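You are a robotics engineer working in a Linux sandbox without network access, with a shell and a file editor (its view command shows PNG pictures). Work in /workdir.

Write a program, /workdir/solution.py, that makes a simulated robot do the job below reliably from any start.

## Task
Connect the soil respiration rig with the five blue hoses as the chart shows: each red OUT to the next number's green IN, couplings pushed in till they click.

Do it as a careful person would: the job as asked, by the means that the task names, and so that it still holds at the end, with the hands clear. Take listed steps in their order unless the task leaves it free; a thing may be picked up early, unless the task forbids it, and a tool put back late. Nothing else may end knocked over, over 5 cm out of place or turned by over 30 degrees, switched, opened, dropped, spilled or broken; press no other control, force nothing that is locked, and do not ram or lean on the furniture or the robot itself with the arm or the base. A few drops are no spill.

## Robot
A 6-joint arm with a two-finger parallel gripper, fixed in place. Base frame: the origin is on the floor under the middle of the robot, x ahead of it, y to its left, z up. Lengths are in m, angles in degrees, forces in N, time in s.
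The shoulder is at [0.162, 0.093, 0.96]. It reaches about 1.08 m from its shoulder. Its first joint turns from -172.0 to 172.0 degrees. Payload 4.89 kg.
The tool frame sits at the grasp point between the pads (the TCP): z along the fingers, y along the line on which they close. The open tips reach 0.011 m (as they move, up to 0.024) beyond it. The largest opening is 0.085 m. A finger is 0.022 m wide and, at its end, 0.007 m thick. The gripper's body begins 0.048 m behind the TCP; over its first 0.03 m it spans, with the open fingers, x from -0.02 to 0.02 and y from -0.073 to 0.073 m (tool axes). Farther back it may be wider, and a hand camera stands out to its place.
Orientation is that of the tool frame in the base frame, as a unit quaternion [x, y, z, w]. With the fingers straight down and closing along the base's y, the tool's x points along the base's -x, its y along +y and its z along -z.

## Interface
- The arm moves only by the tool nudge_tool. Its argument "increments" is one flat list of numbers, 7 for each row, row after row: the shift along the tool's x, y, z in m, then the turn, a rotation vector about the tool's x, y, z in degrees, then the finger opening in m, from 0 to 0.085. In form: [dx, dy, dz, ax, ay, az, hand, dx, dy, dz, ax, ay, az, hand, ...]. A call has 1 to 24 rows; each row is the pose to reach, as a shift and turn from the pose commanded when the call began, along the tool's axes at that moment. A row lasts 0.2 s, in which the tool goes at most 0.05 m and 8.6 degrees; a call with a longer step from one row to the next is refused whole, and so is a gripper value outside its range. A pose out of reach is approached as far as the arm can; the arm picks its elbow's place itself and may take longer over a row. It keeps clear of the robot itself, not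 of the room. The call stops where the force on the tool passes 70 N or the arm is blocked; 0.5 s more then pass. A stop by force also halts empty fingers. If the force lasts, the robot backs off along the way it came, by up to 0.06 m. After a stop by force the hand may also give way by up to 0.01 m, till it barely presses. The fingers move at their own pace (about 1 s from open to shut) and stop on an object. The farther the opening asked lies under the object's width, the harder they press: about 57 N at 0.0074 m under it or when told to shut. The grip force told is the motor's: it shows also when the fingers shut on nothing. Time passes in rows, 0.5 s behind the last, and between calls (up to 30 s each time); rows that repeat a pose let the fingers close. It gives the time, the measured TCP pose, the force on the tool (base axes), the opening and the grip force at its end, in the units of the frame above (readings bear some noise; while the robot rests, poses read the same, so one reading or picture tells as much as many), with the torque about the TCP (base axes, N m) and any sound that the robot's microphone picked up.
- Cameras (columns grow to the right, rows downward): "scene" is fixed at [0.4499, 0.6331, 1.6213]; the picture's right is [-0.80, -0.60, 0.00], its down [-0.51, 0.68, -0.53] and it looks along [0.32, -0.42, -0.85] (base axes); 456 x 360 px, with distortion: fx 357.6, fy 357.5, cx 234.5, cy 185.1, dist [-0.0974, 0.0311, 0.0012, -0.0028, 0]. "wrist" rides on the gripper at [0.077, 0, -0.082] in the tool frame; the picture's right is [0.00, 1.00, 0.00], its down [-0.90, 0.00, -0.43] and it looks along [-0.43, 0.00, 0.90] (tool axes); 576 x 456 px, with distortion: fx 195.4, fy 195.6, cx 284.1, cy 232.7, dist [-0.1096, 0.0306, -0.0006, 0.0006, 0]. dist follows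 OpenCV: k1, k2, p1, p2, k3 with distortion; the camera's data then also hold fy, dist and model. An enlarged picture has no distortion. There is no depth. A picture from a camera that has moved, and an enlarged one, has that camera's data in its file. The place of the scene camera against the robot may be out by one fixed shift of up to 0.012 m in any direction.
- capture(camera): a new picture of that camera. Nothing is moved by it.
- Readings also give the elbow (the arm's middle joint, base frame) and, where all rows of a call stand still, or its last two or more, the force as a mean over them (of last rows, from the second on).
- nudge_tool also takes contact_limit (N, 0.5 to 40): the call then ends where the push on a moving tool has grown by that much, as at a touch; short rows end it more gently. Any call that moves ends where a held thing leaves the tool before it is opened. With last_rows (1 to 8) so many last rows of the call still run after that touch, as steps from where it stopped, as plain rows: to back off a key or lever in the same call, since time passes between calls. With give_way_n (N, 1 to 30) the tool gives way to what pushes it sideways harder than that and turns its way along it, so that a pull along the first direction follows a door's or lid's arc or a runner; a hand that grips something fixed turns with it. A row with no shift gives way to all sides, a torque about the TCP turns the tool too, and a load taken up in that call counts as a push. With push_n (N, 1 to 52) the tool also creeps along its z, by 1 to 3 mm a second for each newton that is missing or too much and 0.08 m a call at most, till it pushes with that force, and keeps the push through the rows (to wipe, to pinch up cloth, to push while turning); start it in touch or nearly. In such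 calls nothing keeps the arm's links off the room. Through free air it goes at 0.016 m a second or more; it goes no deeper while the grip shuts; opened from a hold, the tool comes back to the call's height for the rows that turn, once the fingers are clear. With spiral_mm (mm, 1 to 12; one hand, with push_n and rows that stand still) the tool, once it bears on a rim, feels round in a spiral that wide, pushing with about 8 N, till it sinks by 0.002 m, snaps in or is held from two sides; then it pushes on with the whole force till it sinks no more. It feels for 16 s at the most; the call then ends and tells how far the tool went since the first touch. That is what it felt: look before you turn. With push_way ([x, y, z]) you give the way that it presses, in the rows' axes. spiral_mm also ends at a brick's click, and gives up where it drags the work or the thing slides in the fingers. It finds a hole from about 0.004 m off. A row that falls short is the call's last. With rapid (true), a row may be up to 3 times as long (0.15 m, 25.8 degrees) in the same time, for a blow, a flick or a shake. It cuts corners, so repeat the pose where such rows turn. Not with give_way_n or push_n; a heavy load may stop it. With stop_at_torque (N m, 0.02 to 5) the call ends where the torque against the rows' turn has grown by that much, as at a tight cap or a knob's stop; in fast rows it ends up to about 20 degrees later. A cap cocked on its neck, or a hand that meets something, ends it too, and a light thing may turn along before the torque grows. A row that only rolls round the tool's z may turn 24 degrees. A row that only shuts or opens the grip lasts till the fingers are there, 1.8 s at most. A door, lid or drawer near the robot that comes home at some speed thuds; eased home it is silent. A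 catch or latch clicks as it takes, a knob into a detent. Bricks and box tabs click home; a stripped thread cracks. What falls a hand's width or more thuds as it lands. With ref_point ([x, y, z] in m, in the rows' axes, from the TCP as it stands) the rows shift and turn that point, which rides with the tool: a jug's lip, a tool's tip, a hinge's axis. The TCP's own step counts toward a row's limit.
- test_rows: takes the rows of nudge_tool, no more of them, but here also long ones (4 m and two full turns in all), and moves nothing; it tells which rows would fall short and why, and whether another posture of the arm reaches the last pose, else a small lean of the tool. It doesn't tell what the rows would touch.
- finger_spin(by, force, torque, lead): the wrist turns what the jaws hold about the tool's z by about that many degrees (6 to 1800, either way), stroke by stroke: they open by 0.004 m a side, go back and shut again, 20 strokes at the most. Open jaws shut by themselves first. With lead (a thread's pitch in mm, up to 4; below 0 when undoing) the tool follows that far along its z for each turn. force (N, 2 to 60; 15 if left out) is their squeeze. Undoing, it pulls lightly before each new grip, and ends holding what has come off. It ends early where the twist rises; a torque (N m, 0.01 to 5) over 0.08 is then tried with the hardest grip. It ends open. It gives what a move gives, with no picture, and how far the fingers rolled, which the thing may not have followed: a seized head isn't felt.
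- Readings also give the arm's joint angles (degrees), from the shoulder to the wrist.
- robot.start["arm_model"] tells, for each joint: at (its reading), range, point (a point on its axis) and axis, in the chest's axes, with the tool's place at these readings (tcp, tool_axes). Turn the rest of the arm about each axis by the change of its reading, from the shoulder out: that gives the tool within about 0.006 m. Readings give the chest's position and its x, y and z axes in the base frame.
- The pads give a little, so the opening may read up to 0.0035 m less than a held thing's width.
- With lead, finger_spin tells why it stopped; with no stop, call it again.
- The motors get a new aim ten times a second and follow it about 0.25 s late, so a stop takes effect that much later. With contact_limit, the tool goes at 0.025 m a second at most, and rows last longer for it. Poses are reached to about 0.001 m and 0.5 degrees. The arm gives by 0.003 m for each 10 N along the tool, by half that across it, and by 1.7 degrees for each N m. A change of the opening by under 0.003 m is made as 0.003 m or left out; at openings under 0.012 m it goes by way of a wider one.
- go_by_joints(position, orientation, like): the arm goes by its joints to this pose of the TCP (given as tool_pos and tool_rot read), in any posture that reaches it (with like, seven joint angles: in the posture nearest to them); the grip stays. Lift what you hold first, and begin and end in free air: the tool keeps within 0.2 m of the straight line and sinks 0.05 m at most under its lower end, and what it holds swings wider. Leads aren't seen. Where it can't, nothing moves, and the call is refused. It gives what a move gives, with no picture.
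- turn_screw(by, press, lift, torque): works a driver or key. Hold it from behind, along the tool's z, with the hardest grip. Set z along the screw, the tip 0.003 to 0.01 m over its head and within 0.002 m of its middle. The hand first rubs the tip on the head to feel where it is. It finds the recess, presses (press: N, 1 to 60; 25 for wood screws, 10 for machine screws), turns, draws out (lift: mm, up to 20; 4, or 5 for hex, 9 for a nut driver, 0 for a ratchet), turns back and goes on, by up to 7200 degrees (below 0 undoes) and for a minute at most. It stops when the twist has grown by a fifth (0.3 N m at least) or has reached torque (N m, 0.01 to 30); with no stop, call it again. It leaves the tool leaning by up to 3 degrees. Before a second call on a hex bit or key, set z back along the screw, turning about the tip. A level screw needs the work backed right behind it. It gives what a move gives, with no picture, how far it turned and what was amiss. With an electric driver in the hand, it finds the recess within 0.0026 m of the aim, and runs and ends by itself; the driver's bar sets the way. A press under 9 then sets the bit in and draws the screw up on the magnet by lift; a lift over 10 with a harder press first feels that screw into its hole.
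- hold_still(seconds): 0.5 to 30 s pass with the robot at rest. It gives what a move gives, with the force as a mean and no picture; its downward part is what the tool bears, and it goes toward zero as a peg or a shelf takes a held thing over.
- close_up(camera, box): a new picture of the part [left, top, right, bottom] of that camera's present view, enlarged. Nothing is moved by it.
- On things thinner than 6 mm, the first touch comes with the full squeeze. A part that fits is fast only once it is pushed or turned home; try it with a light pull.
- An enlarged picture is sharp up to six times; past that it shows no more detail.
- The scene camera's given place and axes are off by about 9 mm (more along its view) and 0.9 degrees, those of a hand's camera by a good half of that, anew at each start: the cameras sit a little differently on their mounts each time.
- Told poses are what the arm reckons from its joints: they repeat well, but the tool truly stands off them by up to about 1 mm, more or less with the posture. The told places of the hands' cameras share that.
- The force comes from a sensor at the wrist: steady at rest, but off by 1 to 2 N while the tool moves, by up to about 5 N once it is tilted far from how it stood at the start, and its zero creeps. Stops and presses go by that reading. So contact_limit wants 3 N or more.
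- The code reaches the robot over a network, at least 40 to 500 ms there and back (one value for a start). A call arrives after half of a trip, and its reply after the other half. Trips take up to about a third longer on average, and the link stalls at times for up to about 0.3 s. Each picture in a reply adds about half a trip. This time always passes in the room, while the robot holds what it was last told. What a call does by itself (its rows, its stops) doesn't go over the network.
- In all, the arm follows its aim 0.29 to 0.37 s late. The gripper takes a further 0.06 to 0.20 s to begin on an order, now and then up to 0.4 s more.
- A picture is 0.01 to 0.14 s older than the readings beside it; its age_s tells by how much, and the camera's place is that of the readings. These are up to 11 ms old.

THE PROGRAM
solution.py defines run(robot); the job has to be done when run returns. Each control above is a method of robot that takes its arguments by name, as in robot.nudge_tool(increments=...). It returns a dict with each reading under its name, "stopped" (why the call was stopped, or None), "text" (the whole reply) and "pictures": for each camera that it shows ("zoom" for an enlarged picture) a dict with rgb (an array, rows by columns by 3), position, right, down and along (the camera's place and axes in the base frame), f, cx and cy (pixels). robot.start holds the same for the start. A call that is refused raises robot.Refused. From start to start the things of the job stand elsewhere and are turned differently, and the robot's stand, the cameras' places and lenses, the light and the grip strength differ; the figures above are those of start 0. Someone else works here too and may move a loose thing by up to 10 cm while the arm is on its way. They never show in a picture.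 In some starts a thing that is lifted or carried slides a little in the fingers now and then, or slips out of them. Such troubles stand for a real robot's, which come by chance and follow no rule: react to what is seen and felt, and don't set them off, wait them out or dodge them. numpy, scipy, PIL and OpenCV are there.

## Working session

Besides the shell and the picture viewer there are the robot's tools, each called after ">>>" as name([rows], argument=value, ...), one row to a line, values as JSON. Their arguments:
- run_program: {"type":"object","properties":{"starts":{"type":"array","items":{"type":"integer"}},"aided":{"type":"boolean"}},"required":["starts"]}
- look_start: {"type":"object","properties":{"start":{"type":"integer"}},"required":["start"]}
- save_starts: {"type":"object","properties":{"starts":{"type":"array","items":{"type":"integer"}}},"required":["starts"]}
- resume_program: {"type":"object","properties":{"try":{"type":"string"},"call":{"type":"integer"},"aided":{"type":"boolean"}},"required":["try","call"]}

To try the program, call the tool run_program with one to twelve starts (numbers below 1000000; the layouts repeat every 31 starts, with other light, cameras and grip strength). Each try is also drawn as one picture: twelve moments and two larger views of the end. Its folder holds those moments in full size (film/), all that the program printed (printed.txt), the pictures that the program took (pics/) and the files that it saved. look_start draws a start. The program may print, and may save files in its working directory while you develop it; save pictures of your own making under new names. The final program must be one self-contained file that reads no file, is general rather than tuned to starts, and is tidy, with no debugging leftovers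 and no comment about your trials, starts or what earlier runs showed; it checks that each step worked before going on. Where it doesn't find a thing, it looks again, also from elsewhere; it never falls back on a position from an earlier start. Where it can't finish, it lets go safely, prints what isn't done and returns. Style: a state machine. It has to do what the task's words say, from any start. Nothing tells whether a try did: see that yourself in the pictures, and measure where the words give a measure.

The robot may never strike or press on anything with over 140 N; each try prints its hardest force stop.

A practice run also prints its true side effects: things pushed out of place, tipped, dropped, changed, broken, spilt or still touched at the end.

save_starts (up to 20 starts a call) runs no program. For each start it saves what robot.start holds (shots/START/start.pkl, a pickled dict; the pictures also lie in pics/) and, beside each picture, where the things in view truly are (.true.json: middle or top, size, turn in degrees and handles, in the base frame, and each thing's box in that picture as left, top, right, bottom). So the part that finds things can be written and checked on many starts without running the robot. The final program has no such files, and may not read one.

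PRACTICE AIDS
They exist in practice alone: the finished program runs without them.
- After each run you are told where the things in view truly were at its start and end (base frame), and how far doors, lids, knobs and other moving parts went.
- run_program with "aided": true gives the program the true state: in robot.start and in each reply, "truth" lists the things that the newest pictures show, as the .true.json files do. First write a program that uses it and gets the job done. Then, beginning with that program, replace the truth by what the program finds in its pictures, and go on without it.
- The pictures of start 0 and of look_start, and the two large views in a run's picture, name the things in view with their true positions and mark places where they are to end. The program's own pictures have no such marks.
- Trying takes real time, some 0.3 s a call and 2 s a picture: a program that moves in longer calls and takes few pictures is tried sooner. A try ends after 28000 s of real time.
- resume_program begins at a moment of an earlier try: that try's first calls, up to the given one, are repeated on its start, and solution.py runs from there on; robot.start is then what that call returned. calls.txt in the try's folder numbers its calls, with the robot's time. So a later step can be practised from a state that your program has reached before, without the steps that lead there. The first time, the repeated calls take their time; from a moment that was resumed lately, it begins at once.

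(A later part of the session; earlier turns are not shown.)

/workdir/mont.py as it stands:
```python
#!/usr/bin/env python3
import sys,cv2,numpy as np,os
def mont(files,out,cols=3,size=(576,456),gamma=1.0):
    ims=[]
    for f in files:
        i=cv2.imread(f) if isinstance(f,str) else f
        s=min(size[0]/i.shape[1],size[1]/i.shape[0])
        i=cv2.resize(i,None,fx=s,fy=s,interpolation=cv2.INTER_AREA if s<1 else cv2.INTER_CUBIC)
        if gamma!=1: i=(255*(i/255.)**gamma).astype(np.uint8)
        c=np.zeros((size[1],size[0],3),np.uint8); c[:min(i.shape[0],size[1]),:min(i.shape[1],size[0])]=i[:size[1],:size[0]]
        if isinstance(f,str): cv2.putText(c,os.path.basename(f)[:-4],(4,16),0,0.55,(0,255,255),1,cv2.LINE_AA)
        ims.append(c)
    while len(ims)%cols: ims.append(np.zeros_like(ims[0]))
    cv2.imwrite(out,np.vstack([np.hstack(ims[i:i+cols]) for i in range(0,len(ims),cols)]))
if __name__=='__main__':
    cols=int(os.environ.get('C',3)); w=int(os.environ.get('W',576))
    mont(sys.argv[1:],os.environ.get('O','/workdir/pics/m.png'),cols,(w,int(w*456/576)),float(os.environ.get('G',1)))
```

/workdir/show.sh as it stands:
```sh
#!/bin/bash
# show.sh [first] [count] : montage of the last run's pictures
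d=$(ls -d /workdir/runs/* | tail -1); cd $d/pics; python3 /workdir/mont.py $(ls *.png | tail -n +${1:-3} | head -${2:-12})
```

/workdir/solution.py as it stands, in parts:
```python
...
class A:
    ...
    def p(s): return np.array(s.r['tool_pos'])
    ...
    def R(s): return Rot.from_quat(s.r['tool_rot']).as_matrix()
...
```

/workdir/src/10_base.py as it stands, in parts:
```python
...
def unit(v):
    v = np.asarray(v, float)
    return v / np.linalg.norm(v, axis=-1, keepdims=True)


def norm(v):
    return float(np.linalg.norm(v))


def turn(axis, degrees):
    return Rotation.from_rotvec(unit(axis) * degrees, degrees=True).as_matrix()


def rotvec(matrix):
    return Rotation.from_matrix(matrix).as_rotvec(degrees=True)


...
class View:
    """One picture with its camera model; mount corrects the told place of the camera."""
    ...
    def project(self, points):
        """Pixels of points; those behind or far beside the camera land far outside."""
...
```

View /workdir/pics/m.png

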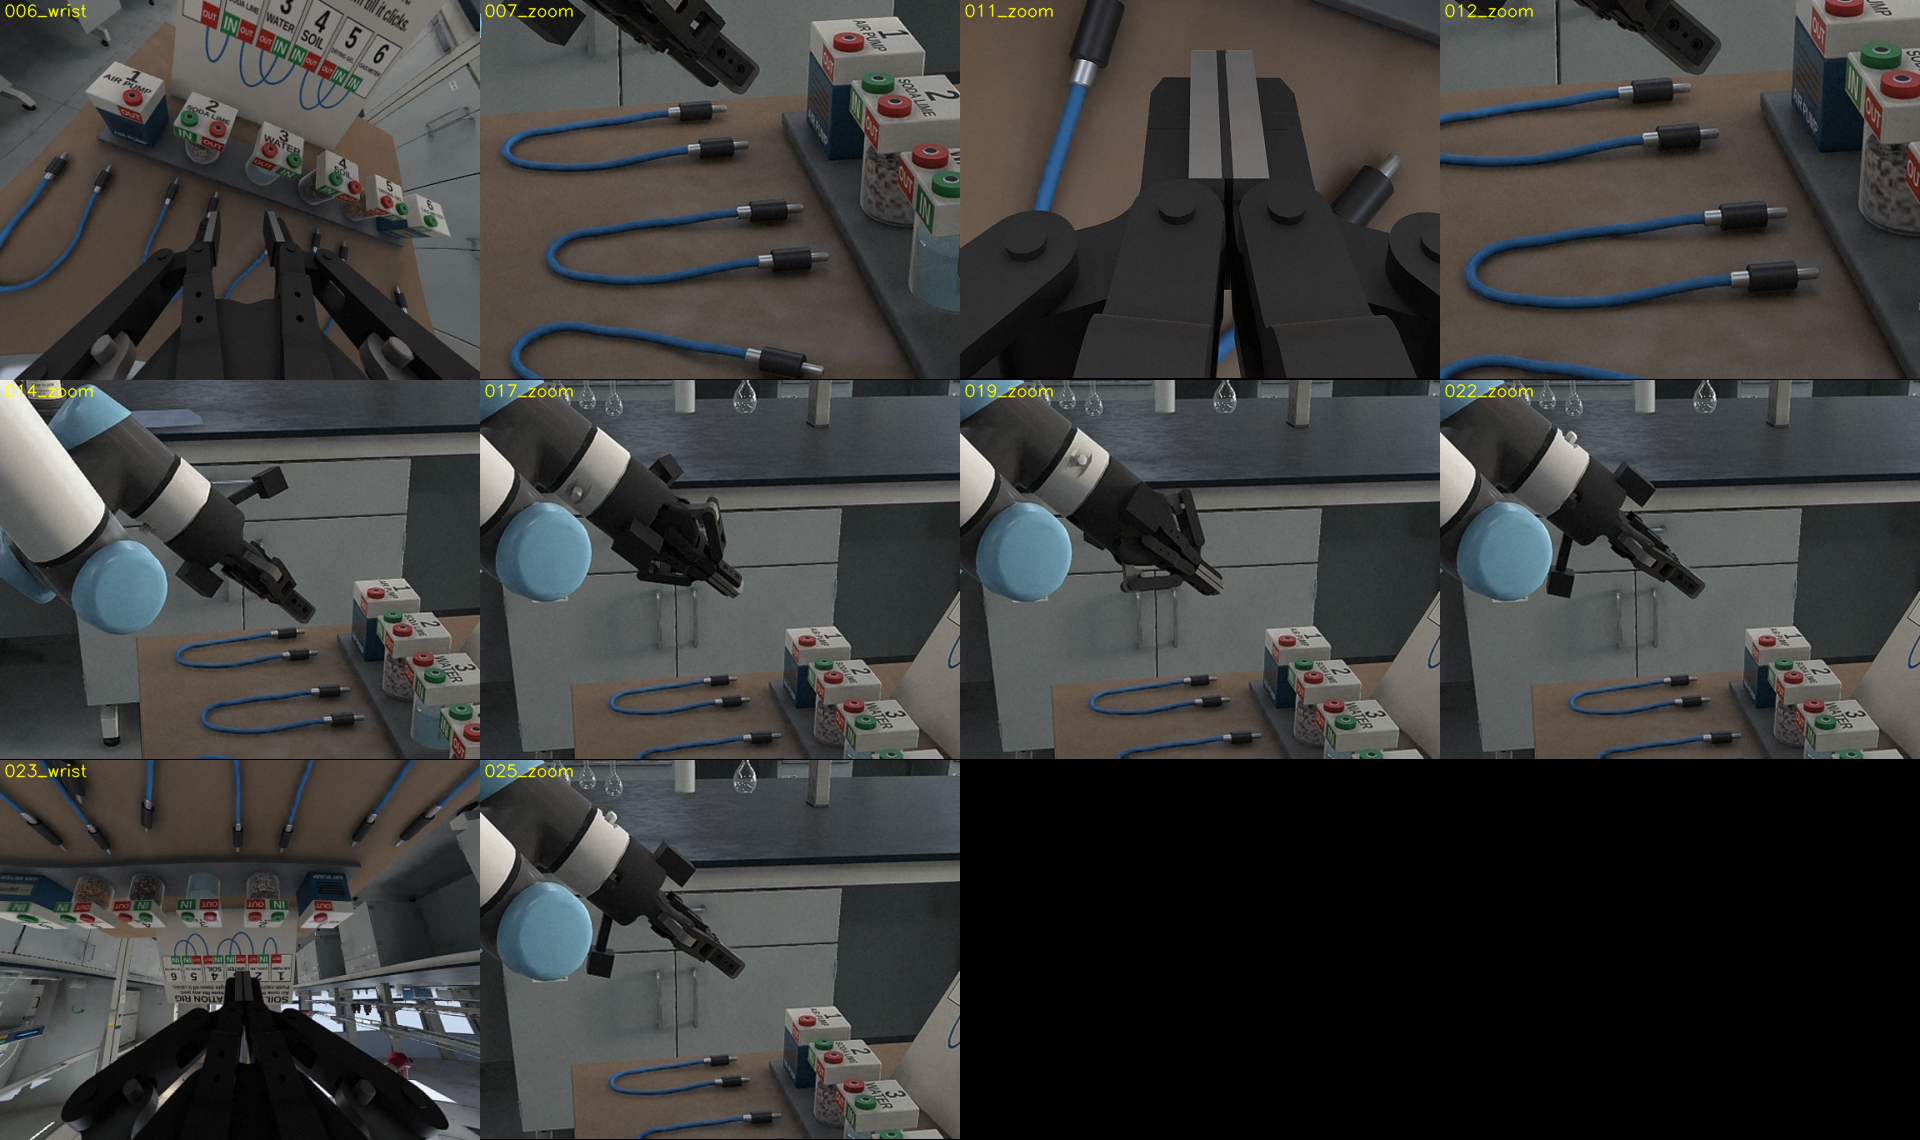

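```bash
cd /workdir; cat > src/20_arm.py <<'E'


class Setback(Exception):
    """A step did not work; the state machine decides how to go on."""


class Kinematics:
    """The arm's joints, used to stay inside their ranges."""

    USED = [0, 1, 3, 4, 5, 6]

    def __init__(self, start):
        model = start["arm_model"]
        self.origin = np.array(start["chest position"], float)
        self.at = np.array(model["at"], float)[self.USED]
        self.low, self.high = np.array(model["range"], float)[self.USED].T
        self.points = np.array(model["point"], float)[self.USED]
        self.axes = unit(np.array(model["axis"], float)[self.USED])
        self.tcp = np.array(model["tcp"], float)
        self.tool = Rotation.from_matrix(np.array(model["tool_axes"], float).T).as_matrix()

    def forward(self, joints):
        """Tool position and rotation, and each joint's point and axis."""
        turns = Rotation.from_rotvec(self.axes * (joints - self.at)[:, None], degrees=True).as_matrix()
        rot, shift, points, axes = np.eye(3), self.origin, [], []
        for point, axis, step in zip(self.points, self.axes, turns):
            points.append(rot @ point + shift)
            axes.append(rot @ axis)
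            rot = rot @ step
            shift = points[-1] - rot @ point
        return rot @ self.tcp + shift, rot @ self.tool, np.array(points), np.array(axes)

    def solve(self, pos, rot, seed, margin=1.5):
        """Joint angles for a pose in the posture of seed, or None."""
        joints = np.array(seed, float)
        for _ in range(40):
            at, held, points, axes = self.forward(joints)
            error = np.r_[pos - at, 0.3 * np.radians(rotvec(rot @ held.T))]
            if norm(error) < 2e-4:
                joints[5] = (joints[5] + 180) % 360 - 180
                inside = np.all((joints > self.low + margin) & (joints < self.high - margin))
                return joints if inside and joints[2] > 12 and 15 < joints[4] < 165 else None
            jacobian = np.c_[np.cross(axes, at - points), 0.3 * axes].T
            step = np.degrees(np.linalg.solve(jacobian.T @ jacobian + 1e-5 * np.eye(6), jacobian.T @ error))
            joints += step * min(1.0, 20 / np.abs(step[:5]).max(initial=1e-9))
        return None


class Arm:
    """Moves in the base frame, on top of the robot's rows."""

    def __init__(self, robot):
        self.robot = robot
        self.kinematics = Kinematics(robot.start)
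        self.opening = float(robot.start["finger_gap"])
        self.read(robot.start)

    def read(self, reply):
        self.reply = reply
        self.pos = np.array(reply["tool_pos"], float)
        self.rot = Rotation.from_quat(reply["tool_rot"]).as_matrix()
        self.joints = np.array(reply["joint angles"], float)[Kinematics.USED]
        self.gap = float(reply["finger_gap"])
        self.force = np.array(reply.get("mean force", reply["contact_force"]), float)
        return reply

    def solve(self, pos, rot, margin=1.5):
        """Joint angles for a pose, from a seed that has the elbow up and the wrist unflipped."""
        heading = np.degrees(np.arctan2(pos[1], pos[0])) - 10
        seed = np.array([heading, 30, 100, 150, 90, 0.0])
        held = self.kinematics.forward(seed)[1]
        seed[5] = np.degrees(np.arctan2(rot[:, 0] @ held[:, 1], rot[:, 0] @ held[:, 0]))
        return self.kinematics.solve(pos, rot, seed, margin)

    def rows(self, poses, **options):
        """Runs poses, given in the base frame, as the rows of one call."""
        rows = [np.r_[self.rot.T @ (pos - self.pos), rotvec(self.rot.T @ rot), self.opening] for pos, rot in poses]
        return self.read(self.robot.nudge_tool(increments=np.concatenate(rows).tolist(), **options))

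    def path(self, pos, rot, step, swing):
        """A straight line on which the tool turns as the joints do, so never through a joint's end."""
        goal = self.solve(pos, rot, 0.5)
        if goal is None:
            raise Setback("a pose is out of reach")
        shares = np.linspace(0, 1, 41)
        turns = Rotation.from_matrix([self.kinematics.forward(self.joints + s * (goal - self.joints))[1]
                                      for s in shares])
        longest = np.degrees((turns[1:] * turns[:-1].inv()).magnitude()).max() * 40
        count = int(max(norm(pos - self.pos) / step, longest / swing)) + 1
        slack = rotvec(turns[0].as_matrix().T @ self.rot)
        poses = []
        for s in np.arange(1, count) / count:
            held = self.kinematics.forward(self.joints + s * (goal - self.joints))[1]
            poses.append((self.pos + s * (pos - self.pos),
                          held @ Rotation.from_rotvec((1 - s) * slack, degrees=True).as_matrix()))
        return poses + [(pos, rot)]

    def move(self, pos=None, rot=None, opening=None, step=0.035, swing=7.0, **options):
        """Goes to a pose; tells whether it got there without a stop."""
        pos = self.pos if pos is None else np.asarray(pos, float)
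        rot = self.rot if rot is None else rot
        if opening is not None:
            self.opening = float(opening)
        while True:
            poses = self.path(pos, rot, step, swing)
            if self.rows(poses[:20], **options)["stopped"] or "out of reach" in self.reply["text"]:
                return False
            if len(poses) <= 20:
                return True

    def settle(self, pos, rot, **options):
        """Takes out what a move has left."""
        if norm(pos - self.pos) > 0.0004 or norm(rotvec(self.rot.T @ rot)) > 0.4:
            return self.move(pos, rot, step=0.004, swing=2.0, **options)
        return True

    def grip(self, opening):
        self.opening = float(opening)
        self.rows([(self.pos, self.rot)])

    def rest(self, seconds):
        self.read(self.robot.hold_still(seconds=seconds))
E
cat > dev.py <<'E'
import pickle
np.set_printoptions(precision=4,suppress=True,linewidth=200)
R0=np.diag([-1.,1,-1])
KNOWN=('stopped','text','time_s','tool_pos','tool_rot','contact_force','ft_torque','finger_gap','grasp_force','joint angles','elbow',"joints allow a turn about the tool's z of",'chest position','chest axes','truth','pictures','mean force')
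class A(Arm):
    shots=[]
    def read(s,r):
        super().read(r)
        print(r['time_s'],r['tool_pos'],'F',s.force.tolist(),'T',r['ft_torque'],'gap',r['finger_gap'],r['grasp_force'],'j',s.joints.round().tolist(),r['stopped'],{k:v for k,v in r.items() if k not in KNOWN})
        return r
    def pic(s,cam,box=None):
        r=s.robot.capture(camera=cam) if box is None else s.robot.close_up(camera=cam,box=[int(b) for b in box])
        s.truth=r.get('truth'); p=list(r['pictures'].values())[0]; p['tool']=(s.pos,s.rot); p['truth']=s.truth; s.shots.append(p); return p
    def coup(s):
        print('   C',[(t['centre'],t['yaw'],t['tilt']) for t in s.truth if t['name']=='hose coupling' and t['centre'][2]>0.7505])
    def scene(s,P,size):
        c=View(s.robot.start['pictures']['scene']); u=c.project(P); h=size*c.f[0]/norm(P-c.pos)/2
        s.pic('scene',[max(0,u[0]-h*1.27),max(0,u[1]-h),min(456,u[0]+h*1.27),min(360,u[1]+h)])
        if s.truth: s.coup()
def frame(axis,belly,al):
    axis=np.array(axis,float); belly=np.array(belly,float); c,s=np.cos(np.radians(al)),np.sin(np.radians(al))
    z=c*axis+s*belly; x=s*axis-c*belly
    return np.stack([x,np.cross(z,x),z],1)
E
cat src/10_base.py src/20_arm.py dev.py > /tmp/l.py; cat /tmp/l.py - > /tmp/t.py <<'E'
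class RB: start=pickle.load(open('/workdir/shots/10/start.pkl','rb'))
a=Arm(RB)
print(a.solve(np.array([0.6,0.3,0.95]),frame(-Z,X,50)))
for c in ([0.6,-0.2,0.77],[0.7,0.1,0.77],[0.686,0.326,0.77],[0.7,0.6,0.77]):
  for yaw in (-40,-20,0,20,40,60):
    ax=turn(Z,yaw)@X
    q=a.solve(np.array(c),frame(ax,-Z,55),-10); print(c,yaw,None if q is None else q.round())
E
python3 /tmp/t.py
cat /tmp/l.py - > solution.py <<'E'
def run(robot):
    a=A(robot)
    AL=55
    c=np.array([0.686,0.398,0.748]); ax=X
    def tcp(c,R,ax):  return c+0.001*ax-R[:,2]*0.0235
    Rp=frame(ax,-Z,AL)
    Ri=frame(-Z,X,AL)
    a.move([0.6,0.3,0.98],Rp,0.035)
    a.move(tcp(c,Rp,ax)+[0,0,0.06],Rp)
    a.pic('wrist')
    a.move(tcp(c,Rp,ax)+[0,0,0.0],Rp,step=0.01)
    a.grip(0)
    a.pic('wrist',[220,230,350,330]); a.scene(c+[-0.05,0,0.05],0.2)
    a.move([0.62,0.38,0.87],step=0.03)
    P=np.array([0.62,0.38,0.98])
    a.scene(P-[0.05,0,0.05],0.4)
    for k in (-120,-60,0):
        a.move(P,Ri@turn(Z,k))
        a.scene(P,0.4)
    a.pic('wrist')
    a.rest(3)
    a.scene(P,0.4)
E
```

```text
[ 23.4559  21.5442 124.092  193.18   107.7529  15.5791]
[0.6, -0.2, 0.77] -40 [ -32.   38.  130.  203.   95. -173.]
[0.6, -0.2, 0.77] -20 [-38.  37. 132. 203.  80. 165.]
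[0.6, -0.2, 0.77] 0 [-44.  36. 131. 194.  67. 142.]
[0.6, -0.2, 0.77] 20 [-47.  34. 127. 176.  58. 117.]
[0.6, -0.2, 0.77] 40 [-49.  33. 121. 155.  55.  92.]
[0.6, -0.2, 0.77] 60 [-48.  34. 112. 134.  57.  69.]
[0.7, 0.1, 0.77] -40 [   6.   42.  111.  179.  114. -140.]
[0.7, 0.1, 0.77] -20 [   2.   42.  116.  191.  102. -162.]
[0.7, 0.1, 0.77] 0 [ -4.  41. 119. 195.  88. 177.]
[0.7, 0.1, 0.77] 20 [ -9.  40. 120. 191.  74. 155.]
[0.7, 0.1, 0.77] 40 [-13.  39. 117. 179.  63. 132.]
[0.7, 0.1, 0.77] 60 [-16.  38. 112. 161.  56. 107.]
[0.686, 0.326, 0.77] -40 [  27.   47.   94.  157.  122. -117.]
[0.686, 0.326, 0.77] -20 [  25.   46.  101.  174.  114. -141.]
[0.686, 0.326, 0.77] 0 [  21.   45.  107.  185.  102. -163.]
[0.686, 0.326, 0.77] 20 [ 16.  45. 109. 189.  88. 176.]
[0.686, 0.326, 0.77] 40 [ 11.  44. 110. 185.  74. 156.]
[0.686, 0.326, 0.77] 60 [  7.  43. 107. 173.  63. 133.]
[0.7, 0.6, 0.77] -40 [ 43.  70.  42. 117. 125. -98.]
[0.7, 0.6, 0.77] -20 [  42.   65.   57.  139.  121. -123.]
[0.7, 0.6, 0.77] 0 [  40.   61.   67.  156.  112. -145.]
[0.7, 0.6, 0.77] 20 [  37.   59.   73.  166.  100. -166.]
[0.7, 0.6, 0.77] 40 [ 33.  58.  76. 169.  86. 174.]
[0.7, 0.6, 0.77] 60 [ 30.  58.  75. 164.  73. 154.]
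```

>>> run_program(starts=[10], aided=true)

```text
start 10: the program ran to its end; ended at 30 s after 19 calls; force stops 0; side effects: tr hose1 a is still touched; picture: runs/006_start10/film.png
truly, at the start (base frame, m): air hose middle [0.568, 0.539, 0.744]; hose coupling middle [0.665, 0.58, 0.748], turned -87.0 degrees; hose coupling middle [0.668, 0.508, 0.748], turned -87.0 degrees; air hose middle [0.587, 0.362, 0.744]; hose coupling middle [0.686, 0.398, 0.748], turned -90.0 degrees; hose coupling middle [0.686, 0.326, 0.748], turned -90.0 degrees; air hose middle [0.549, 0.225, 0.744]; hose coupling middle [0.652, 0.203, 0.748], turned -122.0 degrees; hose coupling middle [0.614, 0.142, 0.748], turned -122.0 degrees; air hose middle [0.58, 0.087, 0.744]; hose coupling middle [0.682, 0.112, 0.748], turned -96.0 degrees; hose coupling middle [0.674, 0.04, 0.748], turned -96.0 degrees; air hose middle [0.506, -0.116, 0.744]; hose coupling middle [0.592, -0.055, 0.748], turned -75.0 degrees; hose coupling middle [0.611, -0.125, 0.748], turned -75.0 degrees; soil respiration rig middle [0.78, 0.2, 0.793], turned -90.0 degrees
truly, at the end (base frame, m): air hose middle [0.568, 0.539, 0.744]; hose coupling middle [0.665, 0.58, 0.748], turned -87.0 degrees; hose coupling middle [0.668, 0.508, 0.748], turned -87.0 degrees; air hose middle [0.643, 0.441, 1.026]; hose coupling middle [0.64, 0.38, 0.968], turned 91.0 degrees; hose coupling middle [0.641, 0.437, 0.904], turned 91.0 degrees; air hose middle [0.549, 0.225, 0.744]; hose coupling middle [0.652, 0.203, 0.748], turned -122.0 degrees; hose coupling middle [0.614, 0.142, 0.748], turned -122.0 degrees; air hose middle [0.58, 0.087, 0.744]; hose coupling middle [0.682, 0.112, 0.748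], turned -96.0 degrees; hose coupling middle [0.674, 0.04, 0.748], turned -96.0 degrees; air hose middle [0.506, -0.116, 0.744]; hose coupling middle [0.592, -0.055, 0.748], turned -75.0 degrees; hose coupling middle [0.611, -0.125, 0.748], turned -75.0 degrees; soil respiration rig middle [0.78, 0.2, 0.793], turned -90.0 degrees
90.0, -3.0] None {'arm_model': {'at': [-3.11, 0.68, 0.0, 104.47, 105.15, 90.02, -3.08], 'range': [[-170.0, 170.0], [-95.0, 112.0], [0.0, 0.0], [2.0, 164.0], [-66.0, 273.0], [-170.0, 170.0], [-175.0, 175.0]], 'point': [[0.06, 0.0, 0.0], [0.0675, 0.1378, 0.0], [0.0675, 0.1378, 0.0], [0.0654, 0.0067, 0.425], [0.4432, -0.0138, 0.3225], [0.4501, 0.113, 0.3225], [0.55, 0.1075, 0.2226]], 'axis': [[0.0, 0.0, 1.0], [0.0542, 0.9985, 0.0], [0.0, 0.0, 0.0], [0.0542, 0.9985, 0.0], [-0.0542, -0.9985, 0.0], [-0.9985, 0.0542, -0.0001], [0.0001, -0.0004, -1.0]], 'slides': [False, False, False, False, False, False, False], 'tcp': [0.55, 0.1075, 0.0805], 'tool_axes': [[-1.0, 0.0006, -0.0001], [0.0006, 1.0, -0.0004], [0.0001, -0.0004, -1.0]]}}
4.8 [0.5871, 0.2505, 0.9956] F [-0.3, 0.2, 0.5] T [0.0, -0.04, 0.0] gap 0.0355 0.1 j [16.0, 7.0, 115.0, 147.0, 99.0, -120.0] None {}
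7.1 [0.5999, 0.2997, 0.98] F [-0.6, -0.3, -0.2] T [0.05, -0.13, 0.06] gap 0.0355 0.2 j [21.0, 13.0, 116.0, 163.0, 102.0, -162.0] None {}
9.4 [0.6732, 0.3979, 0.8266] F [-0.4, -0.2, 0.6] T [0.04, -0.03, 0.05] gap 0.0355 0.0 j [28.0, 41.0, 101.0, 174.0, 106.0, -157.0] None {}
11.9 [0.6733, 0.3977, 0.7677] F [0.0, -0.5, 0.5] T [0.07, 0.02, 0.07] gap 0.0355 0.0 j [28.0, 48.0, 101.0, 180.0, 105.0, -157.0] None {}
13.6 [0.6733, 0.3976, 0.7676] F [0.13, -0.2, 0.38] T [0.04, -0.06, 0.05] gap 0.0161 57.8 j [27.0, 48.0, 101.0, 180.0, 105.0, -157.0] None {}
   C []
16.0 [0.6201, 0.3808, 0.87] F [0.0, 0.5, -0.5] T [-0.04, -0.07, -0.03] gap 0.0161 57.5 j [28.0, 31.0, 110.0, 173.0, 106.0, -156.0] None {}
   C [([0.633, 0.381, 0.85], -90.0, 90), ([0.62, 0.314, 0.751], -106.0, 73)]
19.2 [0.62, 0.3803, 0.9799] F [-0.9, 0.6, -2.0] T [-0.02, -0.31, -0.05] gap 0.0161 57.2 j [32.0, 27.0, 113.0, 190.0, 116.0, -101.0] None {}
   C [([0.639, 0.381, 0.966], -135.0, 90), ([0.578, 0.382, 0.76], 145.0, 41)]
22.2 [0.6201, 0.3803, 0.9797] F [-1.1, 0.7, -0.6] T [-0.06, -0.16, -0.05] gap 0.0161 58.1 j [32.0, 26.0, 113.0, 190.0, 116.0, -40.0] None {}
   C [([0.639, 0.381, 0.967], 135.0, 48), ([0.598, 0.456, 0.817], 116.0, 24)]
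25.3 [0.62, 0.3804, 0.9806] F [-0.8, -0.2, -0.9] T [0.03, -0.16, 0.04] gap 0.0161 57.6 j [32.0, 27.0, 113.0, 190.0, 116.0, 19.0] None {}
   C [([0.64, 0.38, 0.968], 91.0, 1), ([0.637, 0.443, 0.9], 91.0, 15)]
29.7 [0.62, 0.3804, 0.9807] F [-0.9, -0.13, -0.97] T [0.0, -0.18, 0.01] gap 0.0161 57.9 j [32.0, 27.0, 113.0, 190.0, 116.0, 19.0] None {}
   C [([0.64, 0.38, 0.968], 91.0, 1), ([0.641, 0.437, 0.904], 91.0, 17)]
```

```bash
cd /workdir; C=3 W=560 ./show.sh
```

```text
(no output)
```

View /workdir/pics/m.png

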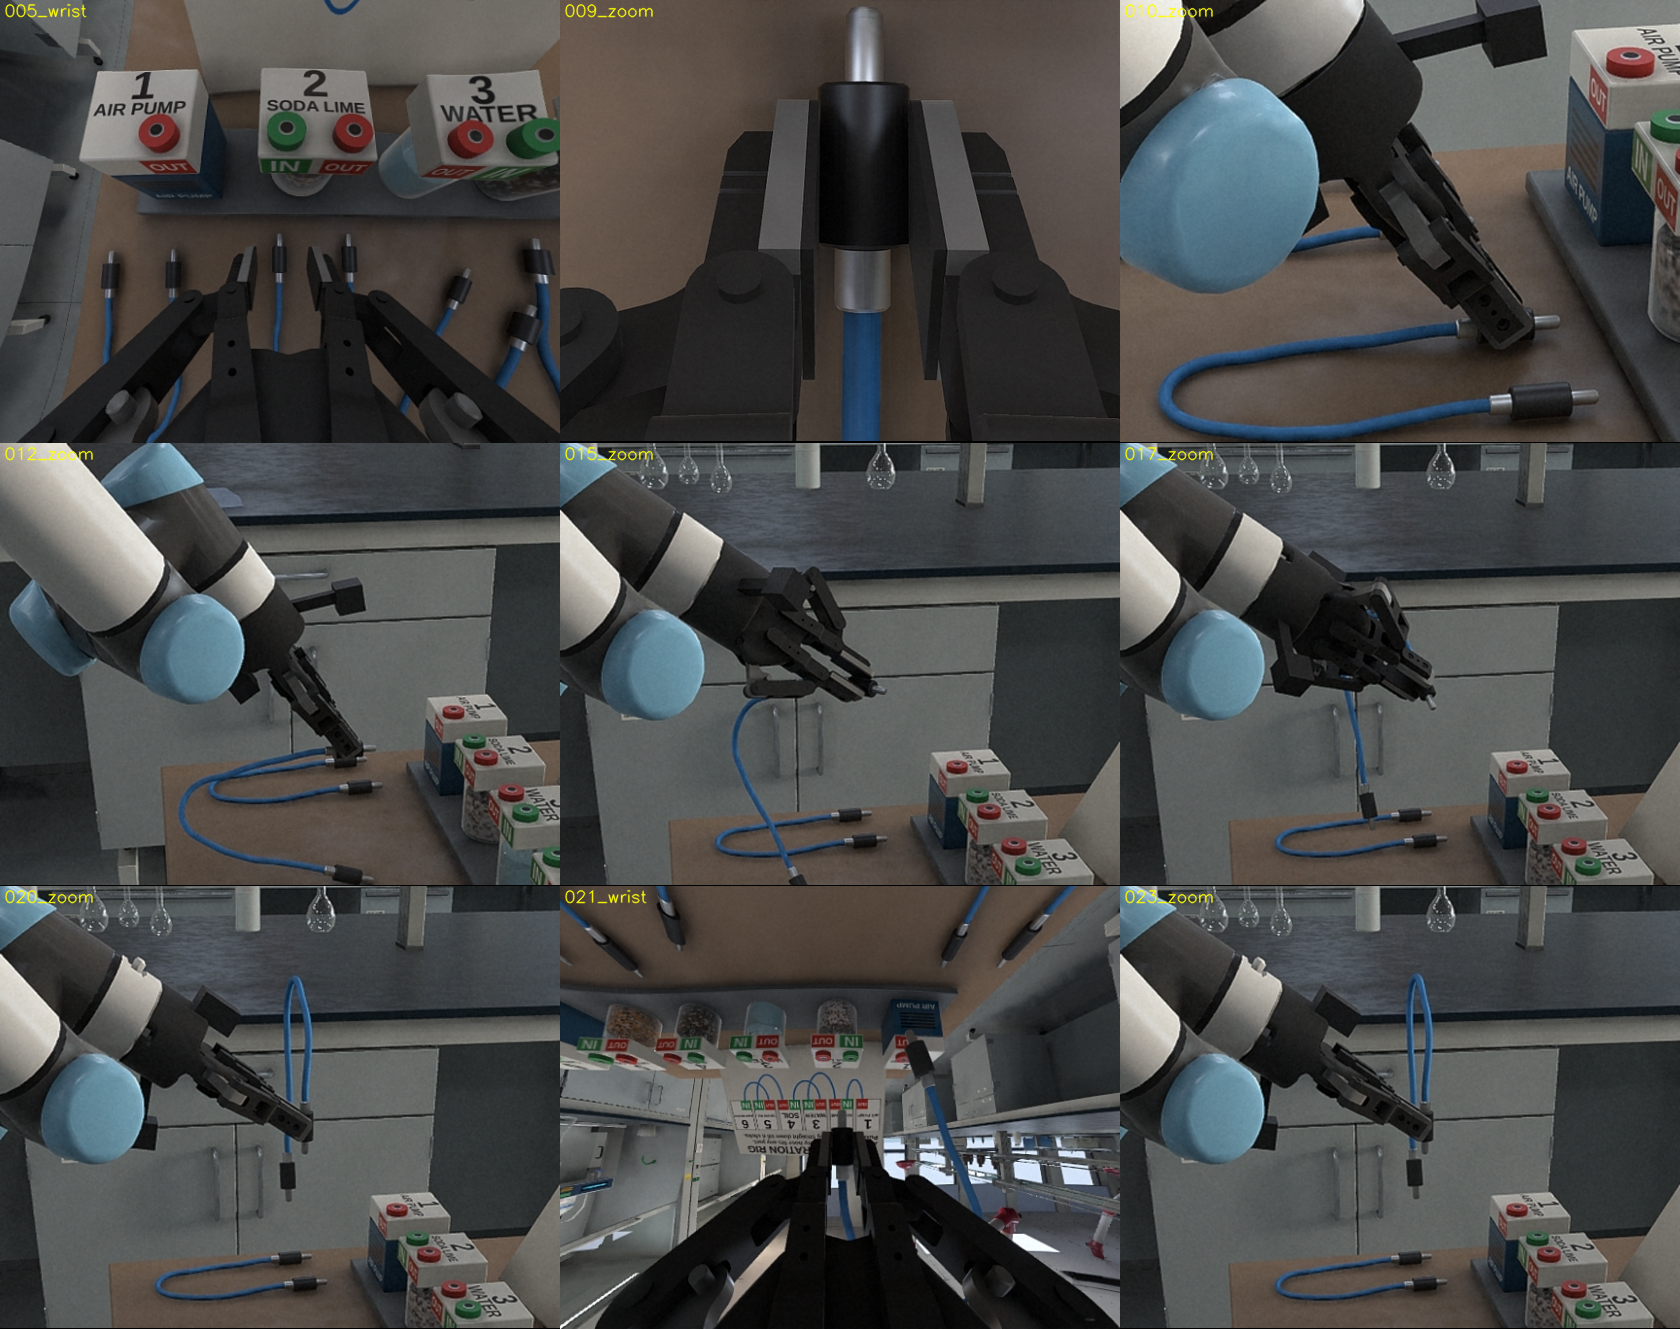

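```bash
cd /workdir; sed -i "s/'pictures','mean force')/'pictures','mean force','arm_model')/" dev.py; cat src/10_base.py src/20_arm.py dev.py - > solution.py <<'E'
def run(robot):
    robot.start.setdefault('arm_model',pickle.loads(MODEL)['arm_model'])
    a=A(robot); a.opening=0
    AL=55
    Ri=frame(-Z,turn(Z,45)@X,AL)
    port=np.array([0.761,0.396,0.847])
    def tcp(h,R): return port+Z*(h+0.0245)-0.001*Z-R[:,2]*0.0235
    a.move(tcp(0.06,Ri)-0.06*X,Ri,step=0.02)
    a.move(tcp(0.02,Ri),Ri,step=0.01); a.settle(tcp(0.02,Ri),Ri)
    a.pic('wrist'); a.pic('wrist',[210,170,360,330]); a.scene(port,0.3)
    a.move(tcp(0.002,Ri),Ri,step=0.005); a.settle(tcp(0.002,Ri),Ri)
    for i in range(12):
        a.rows([(a.pos-0.002*Z,a.rot)]*3)
        print('   h',a.pos[2]-tcp(0,Ri)[2])
        if 'click' in a.reply['text']: print(a.reply['text']); break
        if a.force[2]>50: break
    a.pic('wrist',[210,170,360,330]); a.scene(port,0.15)
    a.grip(0.028)
    a.move(a.pos-0.06*a.rot[:,2],step=0.02)
    a.scene(port,0.3)
    a.move([0.62,0.43,0.85],frame(-Z,X,AL))
    for i in range(3): a.scene(port,0.3); a.rest(0.7)
    a.pic('wrist')
E
python3 - <<'E'
import pickle
d=pickle.load(open('/workdir/shots/10/start.pkl','rb'))
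s=open('/workdir/solution.py').read()
s=s.replace('def run(robot)','MODEL=%r\ndef run(robot)'%pickle.dumps({'arm_model':d['arm_model']}))
s=s.replace("    a=A(robot); a.opening=0","    print(list(robot.start), list(robot.start['pictures']))\n    a=A(robot); a.opening=0")
open('/workdir/solution.py','w').write(s)
E
```

```text
(no output)
```

>>> resume_program(try="006_start10", call=18, aided=true)

```text
start 10: the program crashed; ended at 36 s after 5 calls; force stops 0; side effects: tr hose1 a is still touched; picture: runs/007_start10/film.png
truly, at the start (base frame, m): air hose middle [0.568, 0.539, 0.744]; hose coupling middle [0.665, 0.58, 0.748], turned -87.0 degrees; hose coupling middle [0.668, 0.508, 0.748], turned -87.0 degrees; air hose middle [0.587, 0.362, 0.744]; hose coupling middle [0.686, 0.398, 0.748], turned -90.0 degrees; hose coupling middle [0.686, 0.326, 0.748], turned -90.0 degrees; air hose middle [0.549, 0.225, 0.744]; hose coupling middle [0.652, 0.203, 0.748], turned -122.0 degrees; hose coupling middle [0.614, 0.142, 0.748], turned -122.0 degrees; air hose middle [0.58, 0.087, 0.744]; hose coupling middle [0.682, 0.112, 0.748], turned -96.0 degrees; hose coupling middle [0.674, 0.04, 0.748], turned -96.0 degrees; air hose middle [0.506, -0.116, 0.744]; hose coupling middle [0.592, -0.055, 0.748], turned -75.0 degrees; hose coupling middle [0.611, -0.125, 0.748], turned -75.0 degrees; soil respiration rig middle [0.78, 0.2, 0.793], turned -90.0 degrees
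truly, at the end (base frame, m): air hose middle [0.568, 0.539, 0.744]; hose coupling middle [0.665, 0.58, 0.748], turned -87.0 degrees; hose coupling middle [0.668, 0.508, 0.748], turned -87.0 degrees; air hose middle [0.722, 0.442, 0.949]; hose coupling middle [0.762, 0.397, 0.891], turned 135.0 degrees; hose coupling middle [0.723, 0.438, 0.827], turned 135.0 degrees; air hose middle [0.549, 0.225, 0.744]; hose coupling middle [0.652, 0.203, 0.748], turned -122.0 degrees; hose coupling middle [0.614, 0.142, 0.748], turned -122.0 degrees; air hose middle [0.58, 0.087, 0.744]; hose coupling middle [0.682, 0.112, 0.748], turned -96.0 degrees; hose coupling middle [0.674, 0.04, 0.748], turned -96.0 degrees; air hose middle [0.506, -0.116, 0.744]; hose coupling middle [0.592, -0.055, 0.748], turned -75.0 degrees; hose coupling middle [0.611, -0.125, 0.748], turned -75.0 degrees; soil respiration rig middle [0.78, 0.2, 0.793], turned -90.0 degrees
['stopped', 'text', 'time_s', 'tool_pos', 'tool_rot', 'contact_force', 'mean force', 'ft_torque', 'finger_gap', 'grasp_force', 'joint angles', 'elbow', 'chest position', 'chest axes', 'truth', 'pictures', 'arm_model'] []
29.7 [0.6199, 0.3804, 0.9807] F [-0.9, -0.13, -0.97] T [0.0, -0.18, 0.01] gap 0.0161 58.0 j [32.0, 27.0, 113.0, 190.0, 116.0, 19.0] None {}
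32.0 [0.6877, 0.3814, 0.9438] F [-0.5, -1.9, 1.7] T [0.0, 0.15, 0.12] gap 0.0161 57.9 j [12.0, 32.0, 111.0, 193.0, 63.0, -20.0] None {}
34.5 [0.7466, 0.3822, 0.9037] F [-1.2, -1.3, 0.6] T [0.03, 0.01, 0.03] gap 0.0161 58.2 j [11.0, 41.0, 102.0, 193.0, 63.0, -21.0] None {}
35.6 [0.7478, 0.3832, 0.9036] F [-1.4, -1.6, 1.1] T [0.04, 0.02, 0.04] gap 0.0161 58.0 j [11.0, 42.0, 101.0, 192.0, 62.0, -21.0] None {}
Traceback (most recent call last):
  File "solution.py", line 244, in run
    a.pic('wrist'); a.pic('wrist',[210,170,360,330]); a.scene(port,0.3)
                                                      ~~~~~~~^^^^^^^^^^
  File "solution.py", line 226, in scene
    c=View(s.robot.start['pictures']['scene']); u=c.project(P); h=size*c.f[0]/norm(P-c.pos)/2
           ~~~~~~~~~~~~~~~~~~~~~~~~~^^^^^^^^^
KeyError: 'scene'
```

```bash
cd /workdir; python3 - <<'E'
s=open('dev.py').read()
s=s.replace("c=View(s.robot.start['pictures']['scene']);","s.sc=getattr(s,'sc',None) or s.robot.start['pictures'].get('scene') or s.pic('scene'); c=View(s.sc);")
open('dev.py','w').write(s)
E
cat src/10_base.py src/20_arm.py dev.py - > solution.py <<'E'
def run(robot):
    a=A(robot); a.opening=0
    AL=55
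    Ri=frame(-Z,turn(Z,45)@X,AL)
    port=np.array([0.761,0.396,0.847])
    def tcp(h,R): return port+Z*(h+0.0245)-0.001*Z-R[:,2]*0.0242
    a.move(tcp(0.06,Ri)-0.06*X,Ri,step=0.02)
    print(tcp(0.02,Ri))
    a.move(tcp(0.02,Ri),Ri,step=0.01); a.rest(0.5); a.rest(1); a.settle(tcp(0.02,Ri),Ri); a.rest(0.5)
    a.pic('wrist'); a.pic('wrist',[210,170,360,330]); a.scene(port,0.3)
    a.move(tcp(0.002,Ri),Ri,step=0.005)
    for i in range(14):
        a.rows([(a.pos-0.002*Z,a.rot)]*3)
        print('   h',a.pos[2]-tcp(0,Ri)[2])
        if 'click' in a.reply['text']: print(a.reply['text']); break
        if a.force[2]>50: break
    a.pic('wrist',[210,170,360,330]); a.scene(port,0.15)
    a.grip(0.028)
    a.move(a.pos-0.06*a.rot[:,2],step=0.02)
    a.scene(port,0.3)
    a.move([0.62,0.43,0.85],frame(-Z,X,AL))
    for i in range(2): a.scene(port,0.3); a.rest(0.7)
    a.pic('wrist')
E
```

```text
(no output)
```

>>> resume_program(try="006_start10", call=18, aided=true)

```text
start 10: the program ran to its end; ended at 75 s after 36 calls; force stops 0; side effects: none; picture: runs/008_start10/film.png
truly, at the start (base frame, m): air hose middle [0.568, 0.539, 0.744]; hose coupling middle [0.665, 0.58, 0.748], turned -87.0 degrees; hose coupling middle [0.668, 0.508, 0.748], turned -87.0 degrees; air hose middle [0.587, 0.362, 0.744]; hose coupling middle [0.686, 0.398, 0.748], turned -90.0 degrees; hose coupling middle [0.686, 0.326, 0.748], turned -90.0 degrees; air hose middle [0.549, 0.225, 0.744]; hose coupling middle [0.652, 0.203, 0.748], turned -122.0 degrees; hose coupling middle [0.614, 0.142, 0.748], turned -122.0 degrees; air hose middle [0.58, 0.087, 0.744]; hose coupling middle [0.682, 0.112, 0.748], turned -96.0 degrees; hose coupling middle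 [0.674, 0.04, 0.748], turned -96.0 degrees; air hose middle [0.506, -0.116, 0.744]; hose coupling middle [0.592, -0.055, 0.748], turned -75.0 degrees; hose coupling middle [0.611, -0.125, 0.748], turned -75.0 degrees; soil respiration rig middle [0.78, 0.2, 0.793], turned -90.0 degrees
truly, at the end (base frame, m): air hose middle [0.568, 0.539, 0.744]; hose coupling middle [0.665, 0.58, 0.748], turned -87.0 degrees; hose coupling middle [0.668, 0.508, 0.748], turned -87.0 degrees; air hose middle [0.719, 0.44, 0.917]; hose coupling middle [0.76, 0.397, 0.859], turned 135.0 degrees; hose coupling middle [0.722, 0.436, 0.796], turned 136.0 degrees; air hose middle [0.549, 0.225, 0.744]; hose coupling middle [0.652, 0.203, 0.748], turned -122.0 degrees; hose coupling middle [0.614, 0.142, 0.748], turned -122.0 degrees; air hose middle [0.58, 0.087, 0.744]; hose coupling middle [0.682, 0.112, 0.748], turned -96.0 degrees; hose coupling middle [0.674, 0.04, 0.748], turned -96.0 degrees; air hose middle [0.506, -0.116, 0.744]; hose coupling middle [0.592, -0.055, 0.748], turned -75.0 degrees; hose coupling middle [0.611, -0.125, 0.748], turned -75.0 degrees; soil respiration rig middle [0.78, 0.2, 0.793], turned -90.0 degrees
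0.3826, 0.8777] F [-3.06, 0.54, 8.36] T [0.22, 0.09, 0.17] gap 0.0161 57.6 j [11.0, 44.0, 101.0, 196.0, 62.0, -21.0] None {}
   h -0.006680549759695231
53.5 [0.7458, 0.3826, 0.8774] F [-3.29, 0.6, 10.16] T [0.28, 0.04, 0.19] gap 0.0161 57.9 j [11.0, 44.0, 102.0, 196.0, 62.0, -21.0] None {}
   h -0.006980549759695309
55.0 [0.7458, 0.3822, 0.8767] F [-3.33, 0.89, 12.76] T [0.35, -0.02, 0.19] gap 0.0161 57.6 j [11.0, 45.0, 102.0, 196.0, 62.0, -21.0] None {}
   h -0.007680549759695232
56.5 [0.7457, 0.3822, 0.8762] F [-3.46, 1.3, 15.11] T [0.35, -0.08, 0.14] gap 0.0161 57.7 j [11.0, 45.0, 102.0, 197.0, 62.0, -21.0] None {}
   h -0.008180549759695288
58.0 [0.7456, 0.3823, 0.8758] F [-3.41, 1.31, 17.32] T [0.4, -0.1, 0.17] gap 0.0161 57.8 j [11.0, 45.0, 102.0, 197.0, 62.0, -21.0] None {}
   h -0.008580549759695244
59.5 [0.7455, 0.3823, 0.8749] F [-3.3, 2.04, 20.02] T [0.38, -0.11, 0.12] gap 0.0161 57.8 j [11.0, 45.0, 102.0, 197.0, 62.0, -21.0] None {}
   h -0.009480549759695256
61.1 [0.7454, 0.3822, 0.8747] F [-3.56, 2.27, 23.67] T [0.43, -0.15, 0.11] gap 0.0161 57.6 j [11.0, 45.0, 102.0, 198.0, 62.0, -21.0] None {}
   h -0.009680549759695234
62.6 [0.7456, 0.3823, 0.8708] F [-4.12, 0.17, 21.44] T [0.36, -0.09, 0.12] gap 0.0161 58.0 j [11.0, 46.0, 102.0, 198.0, 62.0, -21.0] None {'heard': 'snap'}
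   h -0.013580549759695248
64.1 [0.7456, 0.3823, 0.8708] F [-3.78, 1.77, 23.57] T [0.34, -0.07, 0.13] gap 0.0161 57.5 j [11.0, 46.0, 102.0, 198.0, 62.0, -21.0] None {}
   h -0.013580549759695248
   C [([0.76, 0.397, 0.859], 135.0, 1), ([0.722, 0.436, 0.796], 136.0, 17)]
67.2 [0.7456, 0.3823, 0.8707] F [-1.57, -1.91, 2.04] T [0.03, 0.08, 0.06] gap 0.0283 0.1 j [11.0, 46.0, 102.0, 198.0, 62.0, -21.0] None {}
68.7 [0.712, 0.3466, 0.8937] F [-0.9, -1.4, 1.6] T [0.04, 0.08, 0.03] gap 0.0283 0.0 j [8.0, 39.0, 110.0, 197.0, 60.0, -24.0] None {}
   C [([0.76, 0.397, 0.859], 135.0, 1), ([0.722, 0.436, 0.796], 136.0, 17)]
71.4 [0.6206, 0.4308, 0.8501] F [-1.1, 0.1, -1.0] T [0.01, -0.25, 0.02] gap 0.0283 0.2 j [36.0, 45.0, 108.0, 202.0, 119.0, 23.0] None {}
   C [([0.76, 0.397, 0.859], 135.0, 1), ([0.722, 0.436, 0.796], 136.0, 17)]
73.1 [0.6205, 0.4307, 0.8506] F [-0.79, -0.1, -0.78] T [0.03, -0.22, 0.03] gap 0.0283 0.1 j [36.0, 45.0, 108.0, 202.0, 119.0, 23.0] None {}
   C [([0.76, 0.397, 0.859], 135.0, 1), ([0.722, 0.436, 0.796], 136.0, 17)]
74.9 [0.6205, 0.4307, 0.8506] F [-0.82, -0.14, -0.75] T [0.04, -0.21, 0.05] gap 0.0283 0.1 j [36.0, 45.0, 108.0, 202.0, 119.0, 23.0] None {}
```

```bash
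cd /workdir; head -12 runs/008*/printed.txt; ls runs/008*/pics | grep png | tr '\n' ' '; C=3 W=560 ./show.sh 1 12
```

```text
29.7 [0.6199, 0.3804, 0.9807] F [-0.9, -0.13, -0.97] T [0.0, -0.18, 0.01] gap 0.0161 58.0 j [32.0, 27.0, 113.0, 190.0, 116.0, 19.0] None {}
32.0 [0.6872, 0.3807, 0.9443] F [-0.6, -1.7, 1.8] T [-0.02, 0.14, 0.1] gap 0.0161 57.9 j [12.0, 32.0, 111.0, 193.0, 63.0, -20.0] None {}
[0.747  0.382  0.9044]
34.5 [0.7463, 0.3824, 0.9038] F [-1.0, -1.3, 0.5] T [0.04, 0.01, 0.04] gap 0.0161 58.2 j [11.0, 41.0, 102.0, 193.0, 63.0, -21.0] None {}
35.7 [0.7462, 0.3825, 0.9039] F [-0.96, -1.22, 0.6] T [0.0, 0.05, 0.04] gap 0.0161 57.8 j [11.0, 41.0, 102.0, 193.0, 63.0, -21.0] None {}
37.5 [0.7462, 0.3825, 0.9039] F [-0.95, -1.23, 0.65] T [0.08, 0.02, 0.09] gap 0.0161 57.6 j [11.0, 41.0, 102.0, 193.0, 63.0, -21.0] None {}
38.6 [0.7473, 0.3823, 0.9037] F [-1.0, -1.4, 0.4] T [0.05, 0.0, 0.06] gap 0.0161 57.6 j [11.0, 42.0, 101.0, 192.0, 62.0, -21.0] None {}
39.8 [0.7472, 0.3823, 0.9037] F [-0.98, -1.41, 0.64] T [0.05, 0.05, 0.09] gap 0.0161 57.7 j [11.0, 42.0, 101.0, 192.0, 62.0, -21.0] None {}
   C [([0.761, 0.397, 0.891], 135.0, 0), ([0.722, 0.438, 0.827], 135.0, 17)]
42.8 [0.7472, 0.3818, 0.8873] F [-1.0, -0.9, 1.1] T [-0.03, 0.07, 0.0] gap 0.0161 57.6 j [11.0, 43.0, 101.0, 194.0, 62.0, -21.0] None {}
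44.4 [0.7472, 0.3819, 0.8852] F [-0.9, -1.12, 1.65] T [-0.08, 0.15, 0.05] gap 0.0161 57.6 j [11.0, 44.0, 101.0, 194.0, 62.0, -21.0] None {}
   h 0.0008194502403047199
033_wrist.png 034_zoom.png 035_scene.png 036_zoom.png 056_zoom.png 057_zoom.png 060_zoom.png 063_zoom.png 065_zoom.png 067_wrist.png 
```

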